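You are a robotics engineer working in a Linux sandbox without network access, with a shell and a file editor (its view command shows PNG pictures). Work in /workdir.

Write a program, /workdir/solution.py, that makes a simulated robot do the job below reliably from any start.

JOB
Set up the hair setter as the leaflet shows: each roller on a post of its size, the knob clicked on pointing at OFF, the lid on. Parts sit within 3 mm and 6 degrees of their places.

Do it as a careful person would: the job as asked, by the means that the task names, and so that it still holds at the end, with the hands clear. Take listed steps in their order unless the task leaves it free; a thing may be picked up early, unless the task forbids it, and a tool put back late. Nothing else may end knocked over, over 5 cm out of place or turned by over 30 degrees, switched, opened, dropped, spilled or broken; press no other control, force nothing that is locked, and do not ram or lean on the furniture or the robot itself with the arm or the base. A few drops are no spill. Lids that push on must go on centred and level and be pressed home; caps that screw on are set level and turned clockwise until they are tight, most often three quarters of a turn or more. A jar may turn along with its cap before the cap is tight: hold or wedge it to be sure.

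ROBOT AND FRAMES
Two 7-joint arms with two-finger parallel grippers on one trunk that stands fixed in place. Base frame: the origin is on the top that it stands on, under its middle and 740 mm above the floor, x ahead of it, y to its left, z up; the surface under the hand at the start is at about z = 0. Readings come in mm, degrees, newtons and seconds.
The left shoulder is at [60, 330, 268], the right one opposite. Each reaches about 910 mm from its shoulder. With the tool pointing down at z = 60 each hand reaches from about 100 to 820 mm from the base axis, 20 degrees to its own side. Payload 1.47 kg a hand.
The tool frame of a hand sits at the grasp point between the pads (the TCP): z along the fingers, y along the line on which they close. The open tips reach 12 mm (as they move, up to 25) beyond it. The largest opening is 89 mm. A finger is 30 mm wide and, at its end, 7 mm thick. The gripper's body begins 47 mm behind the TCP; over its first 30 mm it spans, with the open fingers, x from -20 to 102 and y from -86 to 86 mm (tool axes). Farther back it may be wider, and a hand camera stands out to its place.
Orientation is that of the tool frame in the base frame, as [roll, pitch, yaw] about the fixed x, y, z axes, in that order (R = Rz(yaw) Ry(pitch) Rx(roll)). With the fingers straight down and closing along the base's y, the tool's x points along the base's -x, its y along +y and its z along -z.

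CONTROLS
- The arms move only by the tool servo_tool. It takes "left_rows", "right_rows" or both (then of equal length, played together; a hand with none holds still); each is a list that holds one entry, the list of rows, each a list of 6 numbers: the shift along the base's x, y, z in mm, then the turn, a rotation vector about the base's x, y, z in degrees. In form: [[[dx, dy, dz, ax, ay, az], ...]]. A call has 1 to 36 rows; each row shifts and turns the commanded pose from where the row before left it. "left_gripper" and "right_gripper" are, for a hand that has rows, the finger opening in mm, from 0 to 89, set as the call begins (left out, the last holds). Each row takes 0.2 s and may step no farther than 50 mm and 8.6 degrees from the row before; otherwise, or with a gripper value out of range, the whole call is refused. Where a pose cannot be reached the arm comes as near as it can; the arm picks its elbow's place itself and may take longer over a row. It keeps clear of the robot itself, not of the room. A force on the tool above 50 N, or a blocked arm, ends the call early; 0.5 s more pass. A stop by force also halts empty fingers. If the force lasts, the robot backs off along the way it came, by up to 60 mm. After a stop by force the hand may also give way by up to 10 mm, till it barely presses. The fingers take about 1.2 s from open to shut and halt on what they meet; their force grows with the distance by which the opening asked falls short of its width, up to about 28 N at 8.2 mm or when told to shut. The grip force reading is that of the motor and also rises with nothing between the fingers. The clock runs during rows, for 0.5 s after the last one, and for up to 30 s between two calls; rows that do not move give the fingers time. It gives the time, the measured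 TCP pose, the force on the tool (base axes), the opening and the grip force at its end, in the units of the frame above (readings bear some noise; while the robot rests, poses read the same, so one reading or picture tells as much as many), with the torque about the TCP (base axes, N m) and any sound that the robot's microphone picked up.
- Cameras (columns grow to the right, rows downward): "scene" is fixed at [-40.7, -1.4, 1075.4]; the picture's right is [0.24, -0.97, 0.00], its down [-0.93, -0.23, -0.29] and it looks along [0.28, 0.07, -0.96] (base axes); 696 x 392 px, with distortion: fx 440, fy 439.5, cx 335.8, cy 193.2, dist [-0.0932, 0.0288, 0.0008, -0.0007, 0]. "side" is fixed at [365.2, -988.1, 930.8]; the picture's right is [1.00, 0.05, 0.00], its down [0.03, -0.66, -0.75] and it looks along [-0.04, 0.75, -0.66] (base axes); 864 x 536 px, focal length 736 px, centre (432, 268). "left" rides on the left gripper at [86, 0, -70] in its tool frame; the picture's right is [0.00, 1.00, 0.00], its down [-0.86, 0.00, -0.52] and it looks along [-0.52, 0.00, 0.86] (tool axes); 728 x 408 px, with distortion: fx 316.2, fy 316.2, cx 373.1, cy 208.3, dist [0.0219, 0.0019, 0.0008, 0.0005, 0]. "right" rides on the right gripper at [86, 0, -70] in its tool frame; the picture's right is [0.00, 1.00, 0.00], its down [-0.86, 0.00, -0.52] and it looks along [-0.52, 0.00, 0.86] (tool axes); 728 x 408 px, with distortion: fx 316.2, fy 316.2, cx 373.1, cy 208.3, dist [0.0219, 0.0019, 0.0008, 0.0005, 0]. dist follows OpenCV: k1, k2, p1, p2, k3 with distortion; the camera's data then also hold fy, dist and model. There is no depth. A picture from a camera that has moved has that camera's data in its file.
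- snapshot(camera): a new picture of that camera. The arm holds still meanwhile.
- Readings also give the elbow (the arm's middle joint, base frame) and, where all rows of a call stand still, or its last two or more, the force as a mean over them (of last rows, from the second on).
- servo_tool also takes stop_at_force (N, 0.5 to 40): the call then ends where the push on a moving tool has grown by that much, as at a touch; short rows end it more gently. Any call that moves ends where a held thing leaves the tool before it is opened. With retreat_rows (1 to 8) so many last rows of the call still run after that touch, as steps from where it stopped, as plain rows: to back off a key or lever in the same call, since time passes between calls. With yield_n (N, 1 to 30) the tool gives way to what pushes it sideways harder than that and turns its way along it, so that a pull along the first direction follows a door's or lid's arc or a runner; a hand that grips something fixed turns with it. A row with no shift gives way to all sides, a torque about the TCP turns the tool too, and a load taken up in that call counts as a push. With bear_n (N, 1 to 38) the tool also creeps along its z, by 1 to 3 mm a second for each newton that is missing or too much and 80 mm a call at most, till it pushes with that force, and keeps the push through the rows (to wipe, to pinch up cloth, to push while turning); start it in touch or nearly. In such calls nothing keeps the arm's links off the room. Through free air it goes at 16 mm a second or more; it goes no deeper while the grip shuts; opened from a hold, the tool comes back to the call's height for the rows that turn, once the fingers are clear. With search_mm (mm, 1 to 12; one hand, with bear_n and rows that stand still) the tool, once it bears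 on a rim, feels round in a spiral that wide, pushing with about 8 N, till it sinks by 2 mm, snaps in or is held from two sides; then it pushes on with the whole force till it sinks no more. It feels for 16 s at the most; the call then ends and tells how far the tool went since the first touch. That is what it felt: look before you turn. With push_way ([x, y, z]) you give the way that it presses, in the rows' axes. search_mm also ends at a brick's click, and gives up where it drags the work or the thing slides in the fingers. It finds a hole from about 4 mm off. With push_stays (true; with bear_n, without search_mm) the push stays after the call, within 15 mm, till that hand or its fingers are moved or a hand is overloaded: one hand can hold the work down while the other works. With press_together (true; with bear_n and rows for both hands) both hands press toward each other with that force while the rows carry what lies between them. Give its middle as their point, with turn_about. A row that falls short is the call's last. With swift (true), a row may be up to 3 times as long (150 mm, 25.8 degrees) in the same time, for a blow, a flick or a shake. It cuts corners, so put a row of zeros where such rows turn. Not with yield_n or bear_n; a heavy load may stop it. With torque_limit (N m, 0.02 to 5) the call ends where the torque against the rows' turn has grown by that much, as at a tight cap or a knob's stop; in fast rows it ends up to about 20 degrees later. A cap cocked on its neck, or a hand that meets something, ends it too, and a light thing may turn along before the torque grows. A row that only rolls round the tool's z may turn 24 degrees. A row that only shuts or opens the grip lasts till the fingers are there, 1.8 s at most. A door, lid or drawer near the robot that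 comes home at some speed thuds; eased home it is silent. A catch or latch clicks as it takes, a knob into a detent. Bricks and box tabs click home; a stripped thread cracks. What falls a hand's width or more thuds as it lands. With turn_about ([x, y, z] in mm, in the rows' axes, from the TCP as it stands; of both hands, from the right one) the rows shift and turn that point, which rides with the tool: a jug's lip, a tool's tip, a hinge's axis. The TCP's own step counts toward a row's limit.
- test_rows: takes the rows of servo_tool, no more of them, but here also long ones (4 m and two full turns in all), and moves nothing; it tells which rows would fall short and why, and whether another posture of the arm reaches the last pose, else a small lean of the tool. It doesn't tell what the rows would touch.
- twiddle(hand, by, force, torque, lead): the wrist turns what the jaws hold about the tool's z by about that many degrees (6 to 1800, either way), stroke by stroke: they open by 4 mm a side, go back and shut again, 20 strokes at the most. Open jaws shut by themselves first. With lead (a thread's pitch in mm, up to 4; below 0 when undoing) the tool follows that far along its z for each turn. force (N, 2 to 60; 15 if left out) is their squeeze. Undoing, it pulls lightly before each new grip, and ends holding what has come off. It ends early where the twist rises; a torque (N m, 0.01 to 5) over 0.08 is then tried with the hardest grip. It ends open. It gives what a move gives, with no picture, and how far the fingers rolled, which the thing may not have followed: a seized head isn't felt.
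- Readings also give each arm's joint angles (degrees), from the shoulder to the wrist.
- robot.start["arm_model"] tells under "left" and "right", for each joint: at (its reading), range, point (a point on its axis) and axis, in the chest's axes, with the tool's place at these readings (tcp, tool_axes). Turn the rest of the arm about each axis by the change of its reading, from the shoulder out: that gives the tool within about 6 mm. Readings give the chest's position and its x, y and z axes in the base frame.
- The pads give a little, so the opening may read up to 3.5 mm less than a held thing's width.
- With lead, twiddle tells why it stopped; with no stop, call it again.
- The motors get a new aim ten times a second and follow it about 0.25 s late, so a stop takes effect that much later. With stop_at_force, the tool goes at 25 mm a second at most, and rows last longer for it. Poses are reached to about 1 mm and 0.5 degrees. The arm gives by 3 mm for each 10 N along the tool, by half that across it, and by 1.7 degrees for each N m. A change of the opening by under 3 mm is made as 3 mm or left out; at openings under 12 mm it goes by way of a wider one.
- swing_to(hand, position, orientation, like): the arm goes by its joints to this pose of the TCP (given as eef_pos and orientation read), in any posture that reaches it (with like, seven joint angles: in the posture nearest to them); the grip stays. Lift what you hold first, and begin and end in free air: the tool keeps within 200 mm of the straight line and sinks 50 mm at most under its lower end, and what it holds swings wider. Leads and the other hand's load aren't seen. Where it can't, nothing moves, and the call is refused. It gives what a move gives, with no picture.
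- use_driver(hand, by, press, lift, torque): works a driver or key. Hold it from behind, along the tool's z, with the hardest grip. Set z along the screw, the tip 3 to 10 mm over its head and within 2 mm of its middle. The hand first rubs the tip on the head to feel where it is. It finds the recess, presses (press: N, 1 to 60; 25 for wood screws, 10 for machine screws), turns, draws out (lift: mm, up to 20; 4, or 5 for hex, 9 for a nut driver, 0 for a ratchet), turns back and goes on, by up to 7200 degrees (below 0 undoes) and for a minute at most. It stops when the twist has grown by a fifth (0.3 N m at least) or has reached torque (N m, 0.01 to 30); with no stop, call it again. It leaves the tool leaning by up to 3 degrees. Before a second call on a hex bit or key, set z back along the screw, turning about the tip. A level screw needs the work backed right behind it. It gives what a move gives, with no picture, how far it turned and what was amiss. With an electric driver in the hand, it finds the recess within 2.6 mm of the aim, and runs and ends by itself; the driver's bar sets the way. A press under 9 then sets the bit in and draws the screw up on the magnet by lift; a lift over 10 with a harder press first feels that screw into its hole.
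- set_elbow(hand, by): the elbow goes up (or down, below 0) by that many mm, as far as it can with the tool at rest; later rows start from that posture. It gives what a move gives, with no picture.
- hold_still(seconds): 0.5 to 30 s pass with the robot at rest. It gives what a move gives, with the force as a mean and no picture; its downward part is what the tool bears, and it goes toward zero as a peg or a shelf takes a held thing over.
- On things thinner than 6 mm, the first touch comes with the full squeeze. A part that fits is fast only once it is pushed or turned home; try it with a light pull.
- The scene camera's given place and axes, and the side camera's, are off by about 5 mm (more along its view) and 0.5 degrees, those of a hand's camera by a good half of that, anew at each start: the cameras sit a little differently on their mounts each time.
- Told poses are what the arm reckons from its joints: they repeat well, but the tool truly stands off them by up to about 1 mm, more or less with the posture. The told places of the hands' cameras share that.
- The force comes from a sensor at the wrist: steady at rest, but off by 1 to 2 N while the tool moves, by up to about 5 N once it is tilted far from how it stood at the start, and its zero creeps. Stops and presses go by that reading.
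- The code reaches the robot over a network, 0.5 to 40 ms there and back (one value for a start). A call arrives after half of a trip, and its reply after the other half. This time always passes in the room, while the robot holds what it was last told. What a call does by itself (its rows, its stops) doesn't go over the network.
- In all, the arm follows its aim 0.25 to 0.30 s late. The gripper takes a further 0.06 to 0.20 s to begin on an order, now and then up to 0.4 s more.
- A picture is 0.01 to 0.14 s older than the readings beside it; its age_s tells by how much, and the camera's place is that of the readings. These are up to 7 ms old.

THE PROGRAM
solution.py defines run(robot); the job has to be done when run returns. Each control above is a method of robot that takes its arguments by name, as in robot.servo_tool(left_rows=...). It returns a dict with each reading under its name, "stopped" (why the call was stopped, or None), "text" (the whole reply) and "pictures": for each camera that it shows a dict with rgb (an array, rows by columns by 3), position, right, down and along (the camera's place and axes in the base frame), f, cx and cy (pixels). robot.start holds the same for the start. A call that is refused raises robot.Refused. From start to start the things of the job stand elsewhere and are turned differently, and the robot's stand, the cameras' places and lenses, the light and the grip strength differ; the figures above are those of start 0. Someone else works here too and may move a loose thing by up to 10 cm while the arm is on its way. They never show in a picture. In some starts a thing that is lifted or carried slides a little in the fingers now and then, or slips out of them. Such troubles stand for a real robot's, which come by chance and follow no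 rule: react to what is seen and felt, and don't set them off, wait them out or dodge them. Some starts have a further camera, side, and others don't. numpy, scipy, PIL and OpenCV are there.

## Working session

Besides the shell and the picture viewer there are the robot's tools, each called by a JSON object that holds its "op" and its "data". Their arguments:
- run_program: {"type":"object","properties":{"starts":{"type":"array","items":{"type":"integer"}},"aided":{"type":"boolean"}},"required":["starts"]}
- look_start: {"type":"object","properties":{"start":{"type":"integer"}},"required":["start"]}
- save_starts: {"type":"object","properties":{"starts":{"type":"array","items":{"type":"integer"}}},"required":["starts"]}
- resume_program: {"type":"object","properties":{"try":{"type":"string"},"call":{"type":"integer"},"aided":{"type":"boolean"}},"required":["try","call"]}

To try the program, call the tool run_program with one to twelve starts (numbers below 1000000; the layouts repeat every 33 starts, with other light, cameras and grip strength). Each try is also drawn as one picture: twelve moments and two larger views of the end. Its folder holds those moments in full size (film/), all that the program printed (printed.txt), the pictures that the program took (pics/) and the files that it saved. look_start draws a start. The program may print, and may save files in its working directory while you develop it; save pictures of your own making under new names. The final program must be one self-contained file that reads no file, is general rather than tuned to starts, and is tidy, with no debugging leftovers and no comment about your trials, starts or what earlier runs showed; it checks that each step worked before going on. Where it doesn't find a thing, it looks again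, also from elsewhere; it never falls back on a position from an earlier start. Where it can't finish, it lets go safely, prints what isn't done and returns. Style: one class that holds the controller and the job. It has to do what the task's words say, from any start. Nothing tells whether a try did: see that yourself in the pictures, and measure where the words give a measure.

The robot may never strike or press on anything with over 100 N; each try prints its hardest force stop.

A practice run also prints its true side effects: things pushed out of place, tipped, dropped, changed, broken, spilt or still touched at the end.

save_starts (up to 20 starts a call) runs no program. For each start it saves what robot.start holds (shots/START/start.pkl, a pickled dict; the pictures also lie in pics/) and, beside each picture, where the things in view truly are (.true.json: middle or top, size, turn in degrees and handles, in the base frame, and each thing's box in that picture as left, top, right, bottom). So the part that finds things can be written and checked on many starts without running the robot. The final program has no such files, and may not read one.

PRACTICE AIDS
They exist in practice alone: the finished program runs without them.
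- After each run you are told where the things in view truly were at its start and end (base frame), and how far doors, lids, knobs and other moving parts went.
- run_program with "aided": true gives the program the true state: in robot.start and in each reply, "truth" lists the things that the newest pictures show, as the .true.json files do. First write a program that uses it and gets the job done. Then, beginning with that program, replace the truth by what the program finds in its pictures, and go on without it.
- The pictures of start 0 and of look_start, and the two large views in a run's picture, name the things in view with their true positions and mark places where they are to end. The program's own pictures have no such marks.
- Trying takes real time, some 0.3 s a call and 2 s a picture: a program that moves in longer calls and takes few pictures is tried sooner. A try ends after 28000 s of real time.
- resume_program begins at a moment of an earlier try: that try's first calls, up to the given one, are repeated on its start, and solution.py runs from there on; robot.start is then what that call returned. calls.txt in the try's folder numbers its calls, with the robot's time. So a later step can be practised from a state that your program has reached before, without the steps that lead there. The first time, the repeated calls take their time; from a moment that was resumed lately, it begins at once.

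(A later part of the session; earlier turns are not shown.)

{"op": "run_program", "data": {"starts": [1001,2351,5083,7919,12358,23456,40404,77777,123462,314180,500002,987664]}}

```text
start 1001: the program ran to its end; ended at 580 s after 398 calls; force stops 0; side effects: none; picture: runs/027_start1001/film.png
truly, at the start (base frame, mm): hair setter base middle [336.0, -122.0, 46.0], turned -92.0 degrees; large roller middle [405.0, 69.0, 31.0], turned -80.0 degrees; large roller middle [250.0, 295.0, 31.0], turned -110.0 degrees; large roller middle [100.0, 160.0, 31.0], turned -6.0 degrees; large roller middle [254.0, 433.0, 31.0], turned -163.0 degrees; medium roller middle [182.0, 174.0, 31.0], turned -27.0 degrees; medium roller middle [273.0, 83.0, 31.0], turned -72.0 degrees; medium roller middle [302.0, 232.0, 31.0], turned 34.0 degrees; medium roller middle [184.0, 235.0, 31.0], turned 63.0 degrees; small roller middle [83.0, -39.0, 31.0], turned 161.0 degrees; small roller middle [426.0, 207.0, 31.0], turned 117.0 degrees; small roller middle [279.0, 130.0, 31.0], turned -152.0 degrees; small roller middle [373.0, 148.0, 31.0], turned -4.0 degrees; clip holder middle [159.0, -16.0, 21.0], turned -129.0 degrees; setter lid middle [419.0, -441.0, 48.0], turned 176.0 degrees; heat knob middle [300.0, -297.0, 9.0], turned -101.0 degrees
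truly, at the end (base frame, mm): hair setter base middle [336.0, -122.0, 46.0], turned -92.0 degrees; large roller middle [382.0, -64.0, 73.0], turned -97.0 degrees; large roller middle [383.0, -19.0, 73.0], turned -126.0 degrees; large roller middle [380.0, -156.0, 73.0], turned -38.0 degrees; large roller middle [381.0, -111.0, 73.0], turned 120.0 degrees; medium roller middle [335.0, -62.0, 73.0], turned -90.0 degrees; medium roller middle [337.0, -17.0, 73.0], turned -89.0 degrees; medium roller middle [334.0, -109.0, 73.0], turned 31.0 degrees; medium roller middle [332.0, -155.0, 73.0], turned 64.0 degrees; small roller middle [292.0, -107.0, 73.0], turned -141.0 degrees; small roller middle [291.0, -154.0, 73.0], turned 130.0 degrees; small roller middle [295.0, -15.0, 73.0], turned -153.0 degrees; small roller middle [294.0, -61.0, 73.0], turned -17.0 degrees; clip holder middle [372.0, -227.0, 63.0], turned -94.0 degrees; setter lid middle [337.0, -86.0, 90.0], turned -92.0 degrees; heat knob middle [293.0, -223.0, 52.0], turned -93.0 degrees
Looking again: a large roller is not where it was.
Looking again: the small roller has left the fingers.

start 2351: the program ran to its end; ended at 444 s after 341 calls; force stops 0; side effects: none; picture: runs/027_start2351/film.png
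truly, at the start (base frame, mm): hair setter base middle [301.0, -109.0, 46.0], turned 5.0 degrees; large roller middle [430.0, 101.0, 31.0], turned -2.0 degrees; large roller middle [346.0, 275.0, 31.0], turned 75.0 degrees; large roller middle [223.0, 97.0, 31.0], turned -74.0 degrees; large roller middle [209.0, 371.0, 31.0], turned 165.0 degrees; medium roller middle [62.0, 175.0, 31.0], turned -68.0 degrees; medium roller middle [282.0, 38.0, 31.0], turned -82.0 degrees; medium roller middle [203.0, 143.0, 31.0], turned 7.0 degrees; medium roller middle [212.0, 265.0, 31.0], turned -58.0 degrees; small roller middle [191.0, 37.0, 31.0], turned 10.0 degrees; small roller middle [544.0, 168.0, 31.0], turned 125.0 degrees; small roller middle [263.0, 163.0, 31.0], turned 139.0 degrees; small roller middle [367.0, 46.0, 31.0], turned -102.0 degrees; clip holder middle [182.0, -472.0, 21.0], turned -178.0 degrees; setter lid middle [384.0, -440.0, 48.0], turned 90.0 degrees; heat knob middle [261.0, -246.0, 9.0], turned 70.0 degrees
truly, at the end (base frame, mm): hair setter base middle [301.0, -109.0, 46.0], turned 5.0 degrees; large roller middle [238.0, -70.0, 73.0], turned 33.0 degrees; large roller middle [284.0, -67.0, 73.0], turned 65.0 degrees; large roller middle [330.0, -63.0, 73.0], turned -84.0 degrees; large roller middle [193.0, -74.0, 73.0], turned 155.0 degrees; medium roller middle [242.0, -117.0, 73.0], turned -48.0 degrees; medium roller middle [197.0, -121.0, 73.0], turned -126.0 degrees; medium roller middle [289.0, -113.0, 73.0], turned 13.0 degrees; medium roller middle [334.0, -109.0, 73.0], turned -158.0 degrees; small roller middle [292.0, -155.0, 73.0], turned -61.0 degrees; small roller middle [199.0, -162.0, 73.0], turned 84.0 degrees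; small roller middle [246.0, -158.0, 73.0], turned 173.0 degrees; small roller middle [338.0, -151.0, 73.0], turned -157.0 degrees; clip holder middle [401.0, -60.0, 63.0], turned 6.0 degrees; setter lid middle [266.0, -111.0, 90.0], turned -175.0 degrees; heat knob middle [407.0, -140.0, 52.0], turned 7.0 degrees

start 5083: the program ran to its end; ended at 501 s after 359 calls; force stops 0; side effects: none; picture: runs/027_start5083/film.png
truly, at the start (base frame, mm): hair setter base middle [227.0, -30.0, 46.0], turned 171.0 degrees; large roller middle [376.0, 127.0, 31.0], turned -52.0 degrees; large roller middle [439.0, 314.0, 31.0], turned 140.0 degrees; large roller middle [211.0, 239.0, 31.0], turned -107.0 degrees; large roller middle [232.0, 418.0, 31.0], turned -175.0 degrees; medium roller middle [77.0, 238.0, 31.0], turned 16.0 degrees; medium roller middle [255.0, 119.0, 31.0], turned -20.0 degrees; medium roller middle [271.0, 359.0, 31.0], turned 62.0 degrees; medium roller middle [289.0, 522.0, 31.0], turned -16.0 degrees; small roller middle [216.0, 179.0, 31.0], turned 31.0 degrees; small roller middle [369.0, 289.0, 31.0], turned -95.0 degrees; small roller middle [284.0, 274.0, 31.0], turned -76.0 degrees; small roller middle [430.0, 167.0, 31.0], turned 27.0 degrees; clip holder middle [233.0, -250.0, 21.0], turned 42.0 degrees; setter lid middle [426.0, -388.0, 48.0], turned 10.0 degrees; heat knob middle [276.0, -406.0, 9.0], turned -165.0 degrees
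truly, at the end (base frame, mm): hair setter base middle [227.0, -30.0, 46.0], turned 171.0 degrees; large roller middle [324.0, -90.0, 73.0], turned -61.0 degrees; large roller middle [232.0, -76.0, 73.0], turned 131.0 degrees; large roller middle [279.0, -83.0, 73.0], turned -146.0 degrees; large roller middle [188.0, -69.0, 73.0], turned 145.0 degrees; medium roller middle [286.0, -37.0, 73.0], turned -8.0 degrees; medium roller middle [240.0, -29.0, 73.0], turned -59.0 degrees; medium roller middle [195.0, -23.0, 73.0], turned -37.0 degrees; medium roller middle [331.0, -44.0, 73.0], turned -56.0 degrees; small roller middle [202.0, 20.0, 73.0], turned 52.0 degrees; small roller middle [292.0, 4.0, 73.0], turned -135.0 degrees; small roller middle [247.0, 12.0, 73.0], turned -130.0 degrees; small roller middle [338.0, -3.0, 73.0], turned 3.0 degrees; clip holder middle [119.0, -54.0, 63.0], turned 172.0 degrees; setter lid middle [262.0, -35.0, 90.0], turned -9.0 degrees; heat knob middle [132.0, 26.0, 52.0], turned 170.0 degrees
Looking again: a knob is not where it was.

start 7919: the program ran to its end; ended at 522 s after 362 calls; force stops 0; side effects: none; picture: runs/027_start7919/film.png
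truly, at the start (base frame, mm): hair setter base middle [303.0, 67.0, 46.0], turned 85.0 degrees; large roller middle [417.0, 329.0, 31.0], turned -174.0 degrees; large roller middle [487.0, 462.0, 31.0], turned -13.0 degrees; large roller middle [279.0, 336.0, 31.0], turned 117.0 degrees; large roller middle [112.0, 464.0, 31.0], turned -131.0 degrees; medium roller middle [316.0, 455.0, 31.0], turned -53.0 degrees; medium roller middle [215.0, 283.0, 31.0], turned 1.0 degrees; medium roller middle [186.0, 414.0, 31.0], turned 62.0 degrees; medium roller middle [256.0, 554.0, 31.0], turned 89.0 degrees; small roller middle [107.0, 228.0, 31.0], turned 39.0 degrees; small roller middle [473.0, 341.0, 31.0], turned 132.0 degrees; small roller middle [254.0, 248.0, 31.0], turned -179.0 degrees; small roller middle [356.0, 257.0, 31.0], turned -83.0 degrees; clip holder middle [108.0, 73.0, 21.0], turned 8.0 degrees; setter lid middle [458.0, -202.0, 48.0], turned 167.0 degrees; heat knob middle [193.0, -140.0, 9.0], turned -164.0 degrees
truly, at the end (base frame, mm): hair setter base middle [303.0, 67.0, 46.0], turned 85.0 degrees; large roller middle [262.0, 103.0, 73.0], turned 167.0 degrees; large roller middle [251.0, -35.0, 73.0], turned -78.0 degrees; large roller middle [259.0, 57.0, 73.0], turned 82.0 degrees; large roller middle [255.0, 11.0, 73.0], turned 45.0 degrees; medium roller middle [309.0, 99.0, 73.0], turned -177.0 degrees; medium roller middle [306.0, 54.0, 73.0], turned 27.0 degrees; medium roller middle [298.0, -38.0, 73.0], turned -2.0 degrees; medium roller middle [302.0, 8.0, 73.0], turned 24.0 degrees; small roller middle [339.0, -42.0, 73.0], turned 79.0 degrees; small roller middle [351.0, 96.0, 73.0], turned 52.0 degrees; small roller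 middle [343.0, 4.0, 73.0], turned 147.0 degrees; small roller middle [347.0, 50.0, 73.0], turned -103.0 degrees; clip holder middle [272.0, 173.0, 63.0], turned 86.0 degrees; setter lid middle [301.0, 31.0, 90.0], turned 85.0 degrees; heat knob middle [351.0, 166.0, 52.0], turned 86.0 degrees
Looking again: a clip holder is not where it was.

start 12358: the program ran to its end; ended at 465 s after 345 calls; force stops 0; side effects: none; picture: runs/027_start12358/film.png
truly, at the start (base frame, mm): hair setter base middle [258.0, -14.0, 46.0], turned -1.0 degrees; large roller middle [399.0, 305.0, 31.0], turned 172.0 degrees; large roller middle [398.0, 369.0, 31.0], turned -90.0 degrees; large roller middle [229.0, 191.0, 31.0], turned -131.0 degrees; large roller middle [168.0, 405.0, 31.0], turned -68.0 degrees; medium roller middle [213.0, 247.0, 31.0], turned -53.0 degrees; medium roller middle [309.0, 154.0, 31.0], turned -83.0 degrees; medium roller middle [239.0, 307.0, 31.0], turned -124.0 degrees; medium roller middle [243.0, 409.0, 31.0], turned 34.0 degrees; small roller middle [143.0, 187.0, 31.0], turned 116.0 degrees; small roller middle [342.0, 317.0, 31.0], turned -19.0 degrees; small roller middle [337.0, 268.0, 31.0], turned 86.0 degrees; small roller middle [287.0, 222.0, 31.0], turned 6.0 degrees; clip holder middle [359.0, -236.0, 21.0], turned -117.0 degrees; setter lid middle [530.0, -410.0, 48.0], turned -121.0 degrees; heat knob middle [199.0, -346.0, 9.0], turned 161.0 degrees
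truly, at the end (base frame, mm): hair setter base middle [258.0, -14.0, 46.0], turned -1.0 degrees; large roller middle [200.0, 31.0, 73.0], turned 156.0 degrees; large roller middle [246.0, 30.0, 73.0], turned -121.0 degrees; large roller middle [292.0, 30.0, 73.0], turned -162.0 degrees; large roller middle [154.0, 31.0, 73.0], turned -84.0 degrees; medium roller middle [291.0, -17.0, 73.0], turned -40.0 degrees; medium roller middle [199.0, -16.0, 73.0], turned -159.0 degrees; medium roller middle [245.0, -16.0, 73.0], turned 159.0 degrees; medium roller middle [153.0, -16.0, 73.0], turned -26.0 degrees; small roller middle [152.0, -58.0, 73.0], turned 71.0 degrees; small roller middle [198.0, -58.0, 73.0], turned -34.0 degrees; small roller middle [291.0, -59.0, 73.0], turned 26.0 degrees; small roller middle [244.0, -58.0, 73.0], turned -53.0 degrees; clip holder middle [362.0, 25.0, 63.0], turned 0.0 degrees; setter lid middle [223.0, -12.0, 90.0], turned -1.0 degrees; heat knob middle [360.0, -55.0, 52.0], turned -2.0 degrees

start 23456: the program ran to its end; ended at 467 s after 336 calls; force stops 0; side effects: none; picture: runs/027_start23456/film.png
truly, at the start (base frame, mm): hair setter base middle [288.0, -16.0, 46.0], turned -29.0 degrees; large roller middle [434.0, 160.0, 31.0], turned 117.0 degrees; large roller middle [454.0, 383.0, 31.0], turned -56.0 degrees; large roller middle [200.0, 268.0, 31.0], turned -136.0 degrees; large roller middle [395.0, 455.0, 31.0], turned -167.0 degrees; medium roller middle [275.0, 278.0, 31.0], turned -152.0 degrees; medium roller middle [379.0, 209.0, 31.0], turned -2.0 degrees; medium roller middle [382.0, 380.0, 31.0], turned -32.0 degrees; medium roller middle [361.0, 310.0, 31.0],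 turned -31.0 degrees; small roller middle [140.0, 172.0, 31.0], turned 133.0 degrees; small roller middle [565.0, 255.0, 31.0], turned 24.0 degrees; small roller middle [457.0, 268.0, 31.0], turned -138.0 degrees; small roller middle [357.0, 138.0, 31.0], turned 1.0 degrees; clip holder middle [152.0, -187.0, 21.0], turned -167.0 degrees; setter lid middle [388.0, -419.0, 48.0], turned 65.0 degrees; heat knob middle [273.0, -248.0, 9.0], turned -50.0 degrees
truly, at the end (base frame, mm): hair setter base middle [288.0, -16.0, 46.0], turned -29.0 degrees; large roller middle [339.0, 7.0, 73.0], turned 148.0 degrees; large roller middle [258.0, 52.0, 73.0], turned -176.0 degrees; large roller middle [218.0, 74.0, 73.0], turned -101.0 degrees; large roller middle [299.0, 30.0, 73.0], turned 119.0 degrees; medium roller middle [195.0, 33.0, 73.0], turned 148.0 degrees; medium roller middle [316.0, -34.0, 73.0], turned 28.0 degrees; medium roller middle [235.0, 10.0, 73.0], turned -166.0 degrees; medium roller middle [276.0, -12.0, 73.0], turned -60.0 degrees; small roller middle [215.0, -26.0, 73.0], turned 105.0 degrees; small roller middle [295.0, -71.0, 73.0], turned -79.0 degrees; small roller middle [174.0, -4.0, 73.0], turned 149.0 degrees; small roller middle [256.0, -49.0, 73.0], turned -14.0 degrees; clip holder middle [398.0, -31.0, 63.0], turned -30.0 degrees; setter lid middle [257.0, 3.0, 90.0], turned 151.0 degrees; heat knob middle [359.0, -101.0, 52.0], turned -31.0 degrees

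start 40404: the program ran to its end; ended at 469 s after 336 calls; force stops 0; side effects: none; picture: runs/027_start40404/film.png
truly, at the start (base frame, mm): hair setter base middle [233.0, -90.0, 46.0], turned 165.0 degrees; large roller middle [402.0, 247.0, 31.0], turned -164.0 degrees; large roller middle [291.0, 308.0, 31.0], turned 106.0 degrees; large roller middle [209.0, 254.0, 31.0], turned -99.0 degrees; large roller middle [96.0, 239.0, 31.0], turned -81.0 degrees; medium roller middle [113.0, 187.0, 31.0], turned -155.0 degrees; medium roller middle [365.0, 150.0, 31.0], turned 3.0 degrees; medium roller middle [412.0, 174.0, 31.0], turned 103.0 degrees; medium roller middle [212.0, 332.0, 31.0], turned -66.0 degrees; small roller middle [91.0, 91.0, 31.0], turned 35.0 degrees; small roller middle [435.0, 298.0, 31.0], turned -110.0 degrees; small roller middle [324.0, 217.0, 31.0], turned 170.0 degrees; small roller middle [264.0, 204.0, 31.0], turned -34.0 degrees; clip holder middle [294.0, -342.0, 21.0], turned 124.0 degrees; setter lid middle [429.0, -364.0, 48.0], turned -92.0 degrees; heat knob middle [224.0, -305.0, 9.0], turned -173.0 degrees
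truly, at the end (base frame, mm): hair setter base middle [233.0, -90.0, 46.0], turned 165.0 degrees; large roller middle [323.0, -160.0, 73.0], turned 166.0 degrees; large roller middle [234.0, -136.0, 73.0], turned 46.0 degrees; large roller middle [279.0, -147.0, 73.0], turned -158.0 degrees; large roller middle [190.0, -125.0, 73.0], turned 145.0 degrees; medium roller middle [246.0, -90.0, 73.0], turned -65.0 degrees; medium roller middle [291.0, -102.0, 73.0], turned -10.0 degrees; medium roller middle [203.0, -79.0, 73.0], turned 88.0 degrees; medium roller middle [336.0, -115.0, 73.0], turned -82.0 degrees; small roller middle [302.0, -62.0, 73.0], turned 20.0 degrees; small roller middle [346.0, -73.0, 73.0], turned -129.0 degrees; small roller middle [257.0, -50.0, 73.0], turned 156.0 degrees; small roller middle [213.0, -38.0, 73.0], turned -80.0 degrees; clip holder middle [123.0, -102.0, 63.0], turned 165.0 degrees; setter lid middle [269.0, -99.0, 90.0], turned -15.0 degrees; heat knob middle [144.0, -25.0, 52.0], turned 170.0 degrees

start 77777: the program ran to its end; ended at 497 s after 354 calls; force stops 0; side effects: none; picture: runs/027_start77777/film.png
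truly, at the start (base frame, mm): hair setter base middle [249.0, -20.0, 46.0], turned 24.0 degrees; large roller middle [385.0, 151.0, 31.0], turned -107.0 degrees; large roller middle [490.0, 393.0, 31.0], turned 15.0 degrees; large roller middle [281.0, 312.0, 31.0], turned -7.0 degrees; large roller middle [324.0, 440.0, 31.0], turned 123.0 degrees; medium roller middle [426.0, 334.0, 31.0], turned -57.0 degrees; medium roller middle [441.0, 179.0, 31.0], turned -54.0 degrees; medium roller middle [376.0, 385.0, 31.0], turned -70.0 degrees; medium roller middle [371.0, 492.0, 31.0], turned -39.0 degrees; small roller middle [157.0, 230.0, 31.0], turned -136.0 degrees; small roller middle [381.0, 226.0, 31.0], turned 152.0 degrees; small roller middle [218.0, 160.0, 31.0], turned -86.0 degrees; small roller middle [415.0, 280.0, 31.0], turned -103.0 degrees; clip holder middle [72.0, -221.0, 21.0], turned -12.0 degrees; setter lid middle [341.0, -327.0, 48.0], turned 100.0 degrees; heat knob middle [171.0, -240.0, 9.0], turned 34.0 degrees
truly, at the end (base frame, mm): hair setter base middle [249.0, -20.0, 46.0], turned 24.0 degrees; large roller middle [219.0, 16.0, 73.0], turned -67.0 degrees; large roller middle [262.0, 34.0, 73.0], turned -3.0 degrees; large roller middle [135.0, -22.0, 73.0], turned -58.0 degrees; large roller middle [178.0, -3.0, 73.0], turned 74.0 degrees; medium roller middle [196.0, -46.0, 73.0], turned -123.0 degrees; medium roller middle [281.0, -9.0, 73.0], turned -105.0 degrees; medium roller middle [238.0, -28.0, 73.0], turned -91.0 degrees; medium roller middle [154.0, -64.0, 73.0], turned 180.0 degrees; small roller middle [170.0, -103.0, 73.0], turned -37.0 degrees; small roller middle [297.0, -48.0, 73.0], turned 85.0 degrees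; small roller middle [254.0, -66.0, 73.0], turned -122.0 degrees; small roller middle [213.0, -84.0, 73.0], turned -154.0 degrees; clip holder middle [327.0, 59.0, 63.0], turned 21.0 degrees; setter lid middle [216.0, -33.0, 90.0], turned -156.0 degrees; heat knob middle [359.0, -15.0, 52.0], turned 24.0 degrees
Looking again: a large roller is not where it was.

start 123462: the program ran to its end; ended at 559 s after 383 calls; force stops 0; side effects: none; picture: runs/027_start123462/film.png
truly, at the start (base frame, mm): hair setter base middle [287.0, 177.0, 46.0], turned -178.0 degrees; large roller middle [384.0, 579.0, 31.0], turned 33.0 degrees; large roller middle [543.0, 625.0, 31.0], turned -120.0 degrees; large roller middle [105.0, 493.0, 31.0], turned -76.0 degrees; large roller middle [66.0, 602.0, 31.0], turned -100.0 degrees; medium roller middle [212.0, 649.0, 31.0], turned -171.0 degrees; medium roller middle [208.0, 343.0, 31.0], turned 75.0 degrees; medium roller middle [250.0, 594.0, 31.0], turned 42.0 degrees; medium roller middle [236.0, 703.0, 31.0], turned -99.0 degrees; small roller middle [171.0, 463.0, 31.0], turned -166.0 degrees; small roller middle [436.0, 596.0, 31.0], turned 44.0 degrees; small roller middle [311.0, 405.0, 31.0], turned 63.0 degrees; small roller middle [308.0, 479.0, 31.0], turned -69.0 degrees; clip holder middle [97.0, 9.0, 21.0], turned -154.0 degrees; setter lid middle [349.0, -91.0, 48.0], turned -66.0 degrees; heat knob middle [47.0, 125.0, 9.0], turned 16.0 degrees
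truly, at the end (base frame, mm): hair setter base middle [287.0, 177.0, 46.0], turned -178.0 degrees; large roller middle [347.0, 134.0, 73.0], turned -25.0 degrees; large roller middle [393.0, 136.0, 73.0], turned 123.0 degrees; large roller middle [255.0, 133.0, 73.0], turned -135.0 degrees; large roller middle [301.0, 133.0, 73.0], turned -177.0 degrees; medium roller middle [300.0, 181.0, 73.0], turned 175.0 degrees; medium roller middle [254.0, 179.0, 73.0], turned 31.0 degrees; medium roller middle [392.0, 183.0, 73.0], turned -107.0 degrees; medium roller middle [346.0, 182.0, 73.0], turned 88.0 degrees; small roller middle [253.0, 221.0, 73.0], turned 45.0 degrees; small roller middle [390.0, 225.0, 73.0], turned 31.0 degrees; small roller middle [299.0, 222.0, 73.0], turned 49.0 degrees; small roller middle [344.0, 224.0, 73.0], turned -174.0 degrees; clip holder middle [185.0, 134.0, 63.0], turned -179.0 degrees; setter lid middle [323.0, 178.0, 90.0], turned 2.0 degrees; heat knob middle [183.0, 214.0, 52.0], turned -178.0 degrees
Looking again: the medium roller has left the fingers.

start 314180: the program ran to its end; ended at 545 s after 366 calls; force stops 0; side effects: none; picture: runs/027_start314180/film.png
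truly, at the start (base frame, mm): hair setter base middle [332.0, -38.0, 46.0], turned -84.0 degrees; large roller middle [375.0, 303.0, 31.0], turned 82.0 degrees; large roller middle [219.0, 396.0, 31.0], turned 169.0 degrees; large roller middle [165.0, 160.0, 31.0], turned -70.0 degrees; large roller middle [130.0, 403.0, 31.0], turned 93.0 degrees; medium roller middle [216.0, 239.0, 31.0], turned -176.0 degrees; medium roller middle [278.0, 256.0, 31.0], turned -68.0 degrees; medium roller middle [186.0, 285.0, 31.0], turned 28.0 degrees; medium roller middle [271.0, 341.0, 31.0], turned -27.0 degrees; small roller middle [343.0, 152.0, 31.0], turned -110.0 degrees; small roller middle [469.0, 352.0, 31.0], turned -60.0 degrees; small roller middle [325.0, 296.0, 31.0], turned 87.0 degrees; small roller middle [274.0, 205.0, 31.0], turned -91.0 degrees; clip holder middle [116.0, -111.0, 21.0], turned 88.0 degrees; setter lid middle [421.0, -377.0, 48.0], turned 101.0 degrees; heat knob middle [177.0, -280.0, 9.0], turned -32.0 degrees
truly, at the end (base frame, mm): hair setter base middle [332.0, -38.0, 46.0], turned -84.0 degrees; large roller middle [370.0, 25.0, 73.0], turned 72.0 degrees; large roller middle [365.0, 72.0, 73.0], turned 161.0 degrees; large roller middle [374.0, -20.0, 73.0], turned -124.0 degrees; large roller middle [380.0, -66.0, 73.0], turned -35.0 degrees; medium roller middle [318.0, 66.0, 73.0], turned 161.0 degrees; medium roller middle [327.0, -26.0, 73.0], turned -122.0 degrees; medium roller middle [332.0, -71.0, 73.0], turned 34.0 degrees; medium roller middle [322.0, 20.0, 73.0], turned -36.0 degrees; small roller middle [276.0, 62.0, 73.0], turned -134.0 degrees; small roller middle [281.0, 15.0, 73.0], turned -85.0 degrees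; small roller middle [291.0, -76.0, 73.0], turned 64.0 degrees; small roller middle [286.0, -30.0, 73.0], turned -70.0 degrees; clip holder middle [383.0, -136.0, 63.0], turned -84.0 degrees; setter lid middle [328.0, -2.0, 90.0], turned 96.0 degrees; heat knob middle [303.0, -145.0, 52.0], turned -86.0 degrees
Looking again: a large roller is not where it was.

start 500002: the program ran to its end; ended at 482 s after 354 calls; force stops 0; side effects: none; picture: runs/027_start500002/film.png
truly, at the start (base frame, mm): hair setter base middle [312.0, -262.0, 46.0], turned -68.0 degrees; large roller middle [368.0, -26.0, 31.0], turned 43.0 degrees; large roller middle [496.0, 162.0, 31.0], turned 71.0 degrees; large roller middle [144.0, 34.0, 31.0], turned -104.0 degrees; large roller middle [124.0, 209.0, 31.0], turned -107.0 degrees; medium roller middle [351.0, 89.0, 31.0], turned 125.0 degrees; medium roller middle [303.0, -12.0, 31.0], turned -69.0 degrees; medium roller middle [239.0, 144.0, 31.0], turned -3.0 degrees; medium roller middle [393.0, 253.0, 31.0], turned 141.0 degrees; small roller middle [219.0, 69.0, 31.0], turned -74.0 degrees; small roller middle [416.0, 140.0, 31.0], turned 173.0 degrees; small roller middle [270.0, 52.0, 31.0], turned -153.0 degrees; small roller middle [332.0, 37.0, 31.0], turned -6.0 degrees; clip holder middle [120.0, -224.0, 21.0], turned 156.0 degrees; setter lid middle [361.0, -577.0, 48.0], turned -25.0 degrees; heat knob middle [174.0, -533.0, 9.0], turned -59.0 degrees
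truly, at the end (base frame, mm): hair setter base middle [312.0, -262.0, 46.0], turned -68.0 degrees; large roller middle [331.0, -191.0, 73.0], turned 19.0 degrees; large roller middle [348.0, -234.0, 73.0], turned 18.0 degrees; large roller middle [313.0, -149.0, 73.0], turned -141.0 degrees; large roller middle [365.0, -276.0, 73.0], turned -159.0 degrees; medium roller middle [322.0, -293.0, 73.0], turned 116.0 degrees; medium roller middle [270.0, -165.0, 73.0], turned -61.0 degrees; medium roller middle [288.0, -209.0, 73.0], turned 4.0 degrees; medium roller middle [304.0, -252.0, 73.0], turned 104.0 degrees; small roller middle [282.0, -310.0, 73.0], turned -82.0 degrees; small roller middle [266.0, -267.0, 73.0], turned 149.0 degrees; small roller middle [249.0, -225.0, 73.0], turned 155.0 degrees; small roller middle [231.0, -182.0, 73.0], turned -14.0 degrees; clip holder middle [388.0, -343.0, 63.0], turned -68.0 degrees; setter lid middle [300.0, -228.0, 90.0], turned 112.0 degrees; heat knob middle [314.0, -373.0, 52.0], turned -69.0 degrees

start 987664: the program ran to its end; ended at 455 s after 331 calls; force stops 0; side effects: none; picture: runs/027_start987664/film.png
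truly, at the start (base frame, mm): hair setter base middle [328.0, -167.0, 46.0], turned -62.0 degrees; large roller middle [425.0, 67.0, 31.0], turned 152.0 degrees; large roller middle [446.0, 253.0, 31.0], turned 93.0 degrees; large roller middle [70.0, 74.0, 31.0], turned 108.0 degrees; large roller middle [238.0, 308.0, 31.0], turned -125.0 degrees; medium roller middle [129.0, 163.0, 31.0], turned 115.0 degrees; medium roller middle [256.0, 47.0, 31.0], turned -71.0 degrees; medium roller middle [358.0, 129.0, 31.0], turned 138.0 degrees; medium roller middle [190.0, 133.0, 31.0], turned 55.0 degrees; small roller middle [199.0, 28.0, 31.0], turned 123.0 degrees; small roller middle [457.0, 207.0, 31.0], turned -87.0 degrees; small roller middle [140.0, -8.0, 31.0], turned 168.0 degrees; small roller middle [359.0, 50.0, 31.0], turned -93.0 degrees; clip holder middle [89.0, -211.0, 21.0], turned 57.0 degrees; setter lid middle [387.0, -498.0, 48.0], turned 114.0 degrees; heat knob middle [240.0, -429.0, 9.0], turned -42.0 degrees
truly, at the end (base frame, mm): hair setter base middle [328.0, -167.0, 46.0], turned -62.0 degrees; large roller middle [317.0, -53.0, 73.0], turned 135.0 degrees; large roller middle [339.0, -94.0, 73.0], turned 80.0 degrees; large roller middle [360.0, -135.0, 73.0], turned 1.0 degrees; large roller middle [382.0, -175.0, 73.0], turned -127.0 degrees; medium roller middle [340.0, -197.0, 73.0], turned 112.0 degrees; medium roller middle [275.0, -75.0, 73.0], turned -87.0 degrees; medium roller middle [297.0, -116.0, 73.0], turned 164.0 degrees; medium roller middle [319.0, -156.0, 73.0], turned 53.0 degrees; small roller middle [238.0, -95.0, 73.0], turned 91.0 degrees; small roller middle [304.0, -217.0, 73.0], turned -146.0 degrees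; small roller middle [260.0, -136.0, 73.0], turned 150.0 degrees; small roller middle [282.0, -176.0, 73.0], turned -79.0 degrees; clip holder middle [411.0, -239.0, 63.0], turned -62.0 degrees; setter lid middle [315.0, -137.0, 97.0], turned 118.0 degrees; heat knob middle [341.0, -277.0, 52.0], turned -61.0 degrees
```

```bash
cd /workdir; ls; ls runs | tail -30; wc -l src/*.py solution.py; ls runs/027_start987664 runs/027_start987664/pics | tail -40; tail -30 runs/027_start987664/calls.txt
```

```text
an.py
build.sh
bundle.py
cal_tail.py
cam0.py
coll.py
core.py
crops.py
dbg_tail.py
dv.py
ex2_tail.py
ex_tail.py
fake.py
kin0.py
lib0.py
logs.py
mont.py
mp.py
pics
plotlay.py
pv.py
rec.py
runs
shots
solution.py
src
start0
sub.py
t1.py
t10.py
t11.py
t12.py
t2.py
t3.py
t4.py
t5.py
t6.py
t7.py
t8.py
t9.py
tl.py
tmp
trouble.py
truth.py
zero.py
024_start279
024_start281
024_start282
024_start283
025_start300
025_start304
025_start318
025_start320
025_start321
025_start322
025_start323
025_start324
025_start325
025_start326
025_start327
025_start328
026_start325
026_start358
027_start1001
027_start123462
027_start12358
027_start23456
027_start2351
027_start314180
027_start40404
027_start500002
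027_start5083
027_start77777
027_start7919
027_start987664
   262 src/a_geom.py
   118 src/b_things.py
   230 src/c_vision.py
   329 src/d_fit.py
   238 src/e_plan.py
   595 src/f_job.py
  1772 solution.py
  3544 total
281_left.json
281_left.png
288_left.json
288_left.png
291_left.json
291_left.png
295_left.json
295_left.png
302_right.json
302_right.png
305_right.json
305_right.png
311_right.json
311_right.png
314_right.json
314_right.png
319_right.json
319_right.png
323_right.json
323_right.png
332_right.json
332_right.png
335_right.json
335_right.png
341_right.json
341_right.png
344_right.json
344_right.png
348_right.json
348_right.png
353_right.json
353_right.png
356_right.json
356_right.png
362_right.json
362_right.png
365_right.json
365_right.png
370_right.json
370_right.png
302 421.3 s snapshot
303 421.6 s test_rows
304 423.2 s servo_tool
305 423.2 s snapshot
306 425.6 s servo_tool
307 426.8 s servo_tool
308 428.6 s servo_tool
309 428.6 s snapshot
310 430.2 s servo_tool
311 431.7 s swing_to
312 432.7 s servo_tool
313 432.7 s snapshot
314 432.9 s test_rows
315 434.7 s servo_tool
316 434.7 s snapshot
317 437.0 s servo_tool
318 438.6 s servo_tool
319 440.6 s servo_tool
320 442.6 s swing_to
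321 443.6 s servo_tool
322 443.7 s snapshot
323 444.9 s test_rows
324 446.3 s servo_tool
325 446.3 s snapshot
326 448.5 s servo_tool
327 449.5 s servo_tool
328 450.6 s servo_tool
329 452.2 s servo_tool
330 452.3 s snapshot
331 455.3 s swing_to
```

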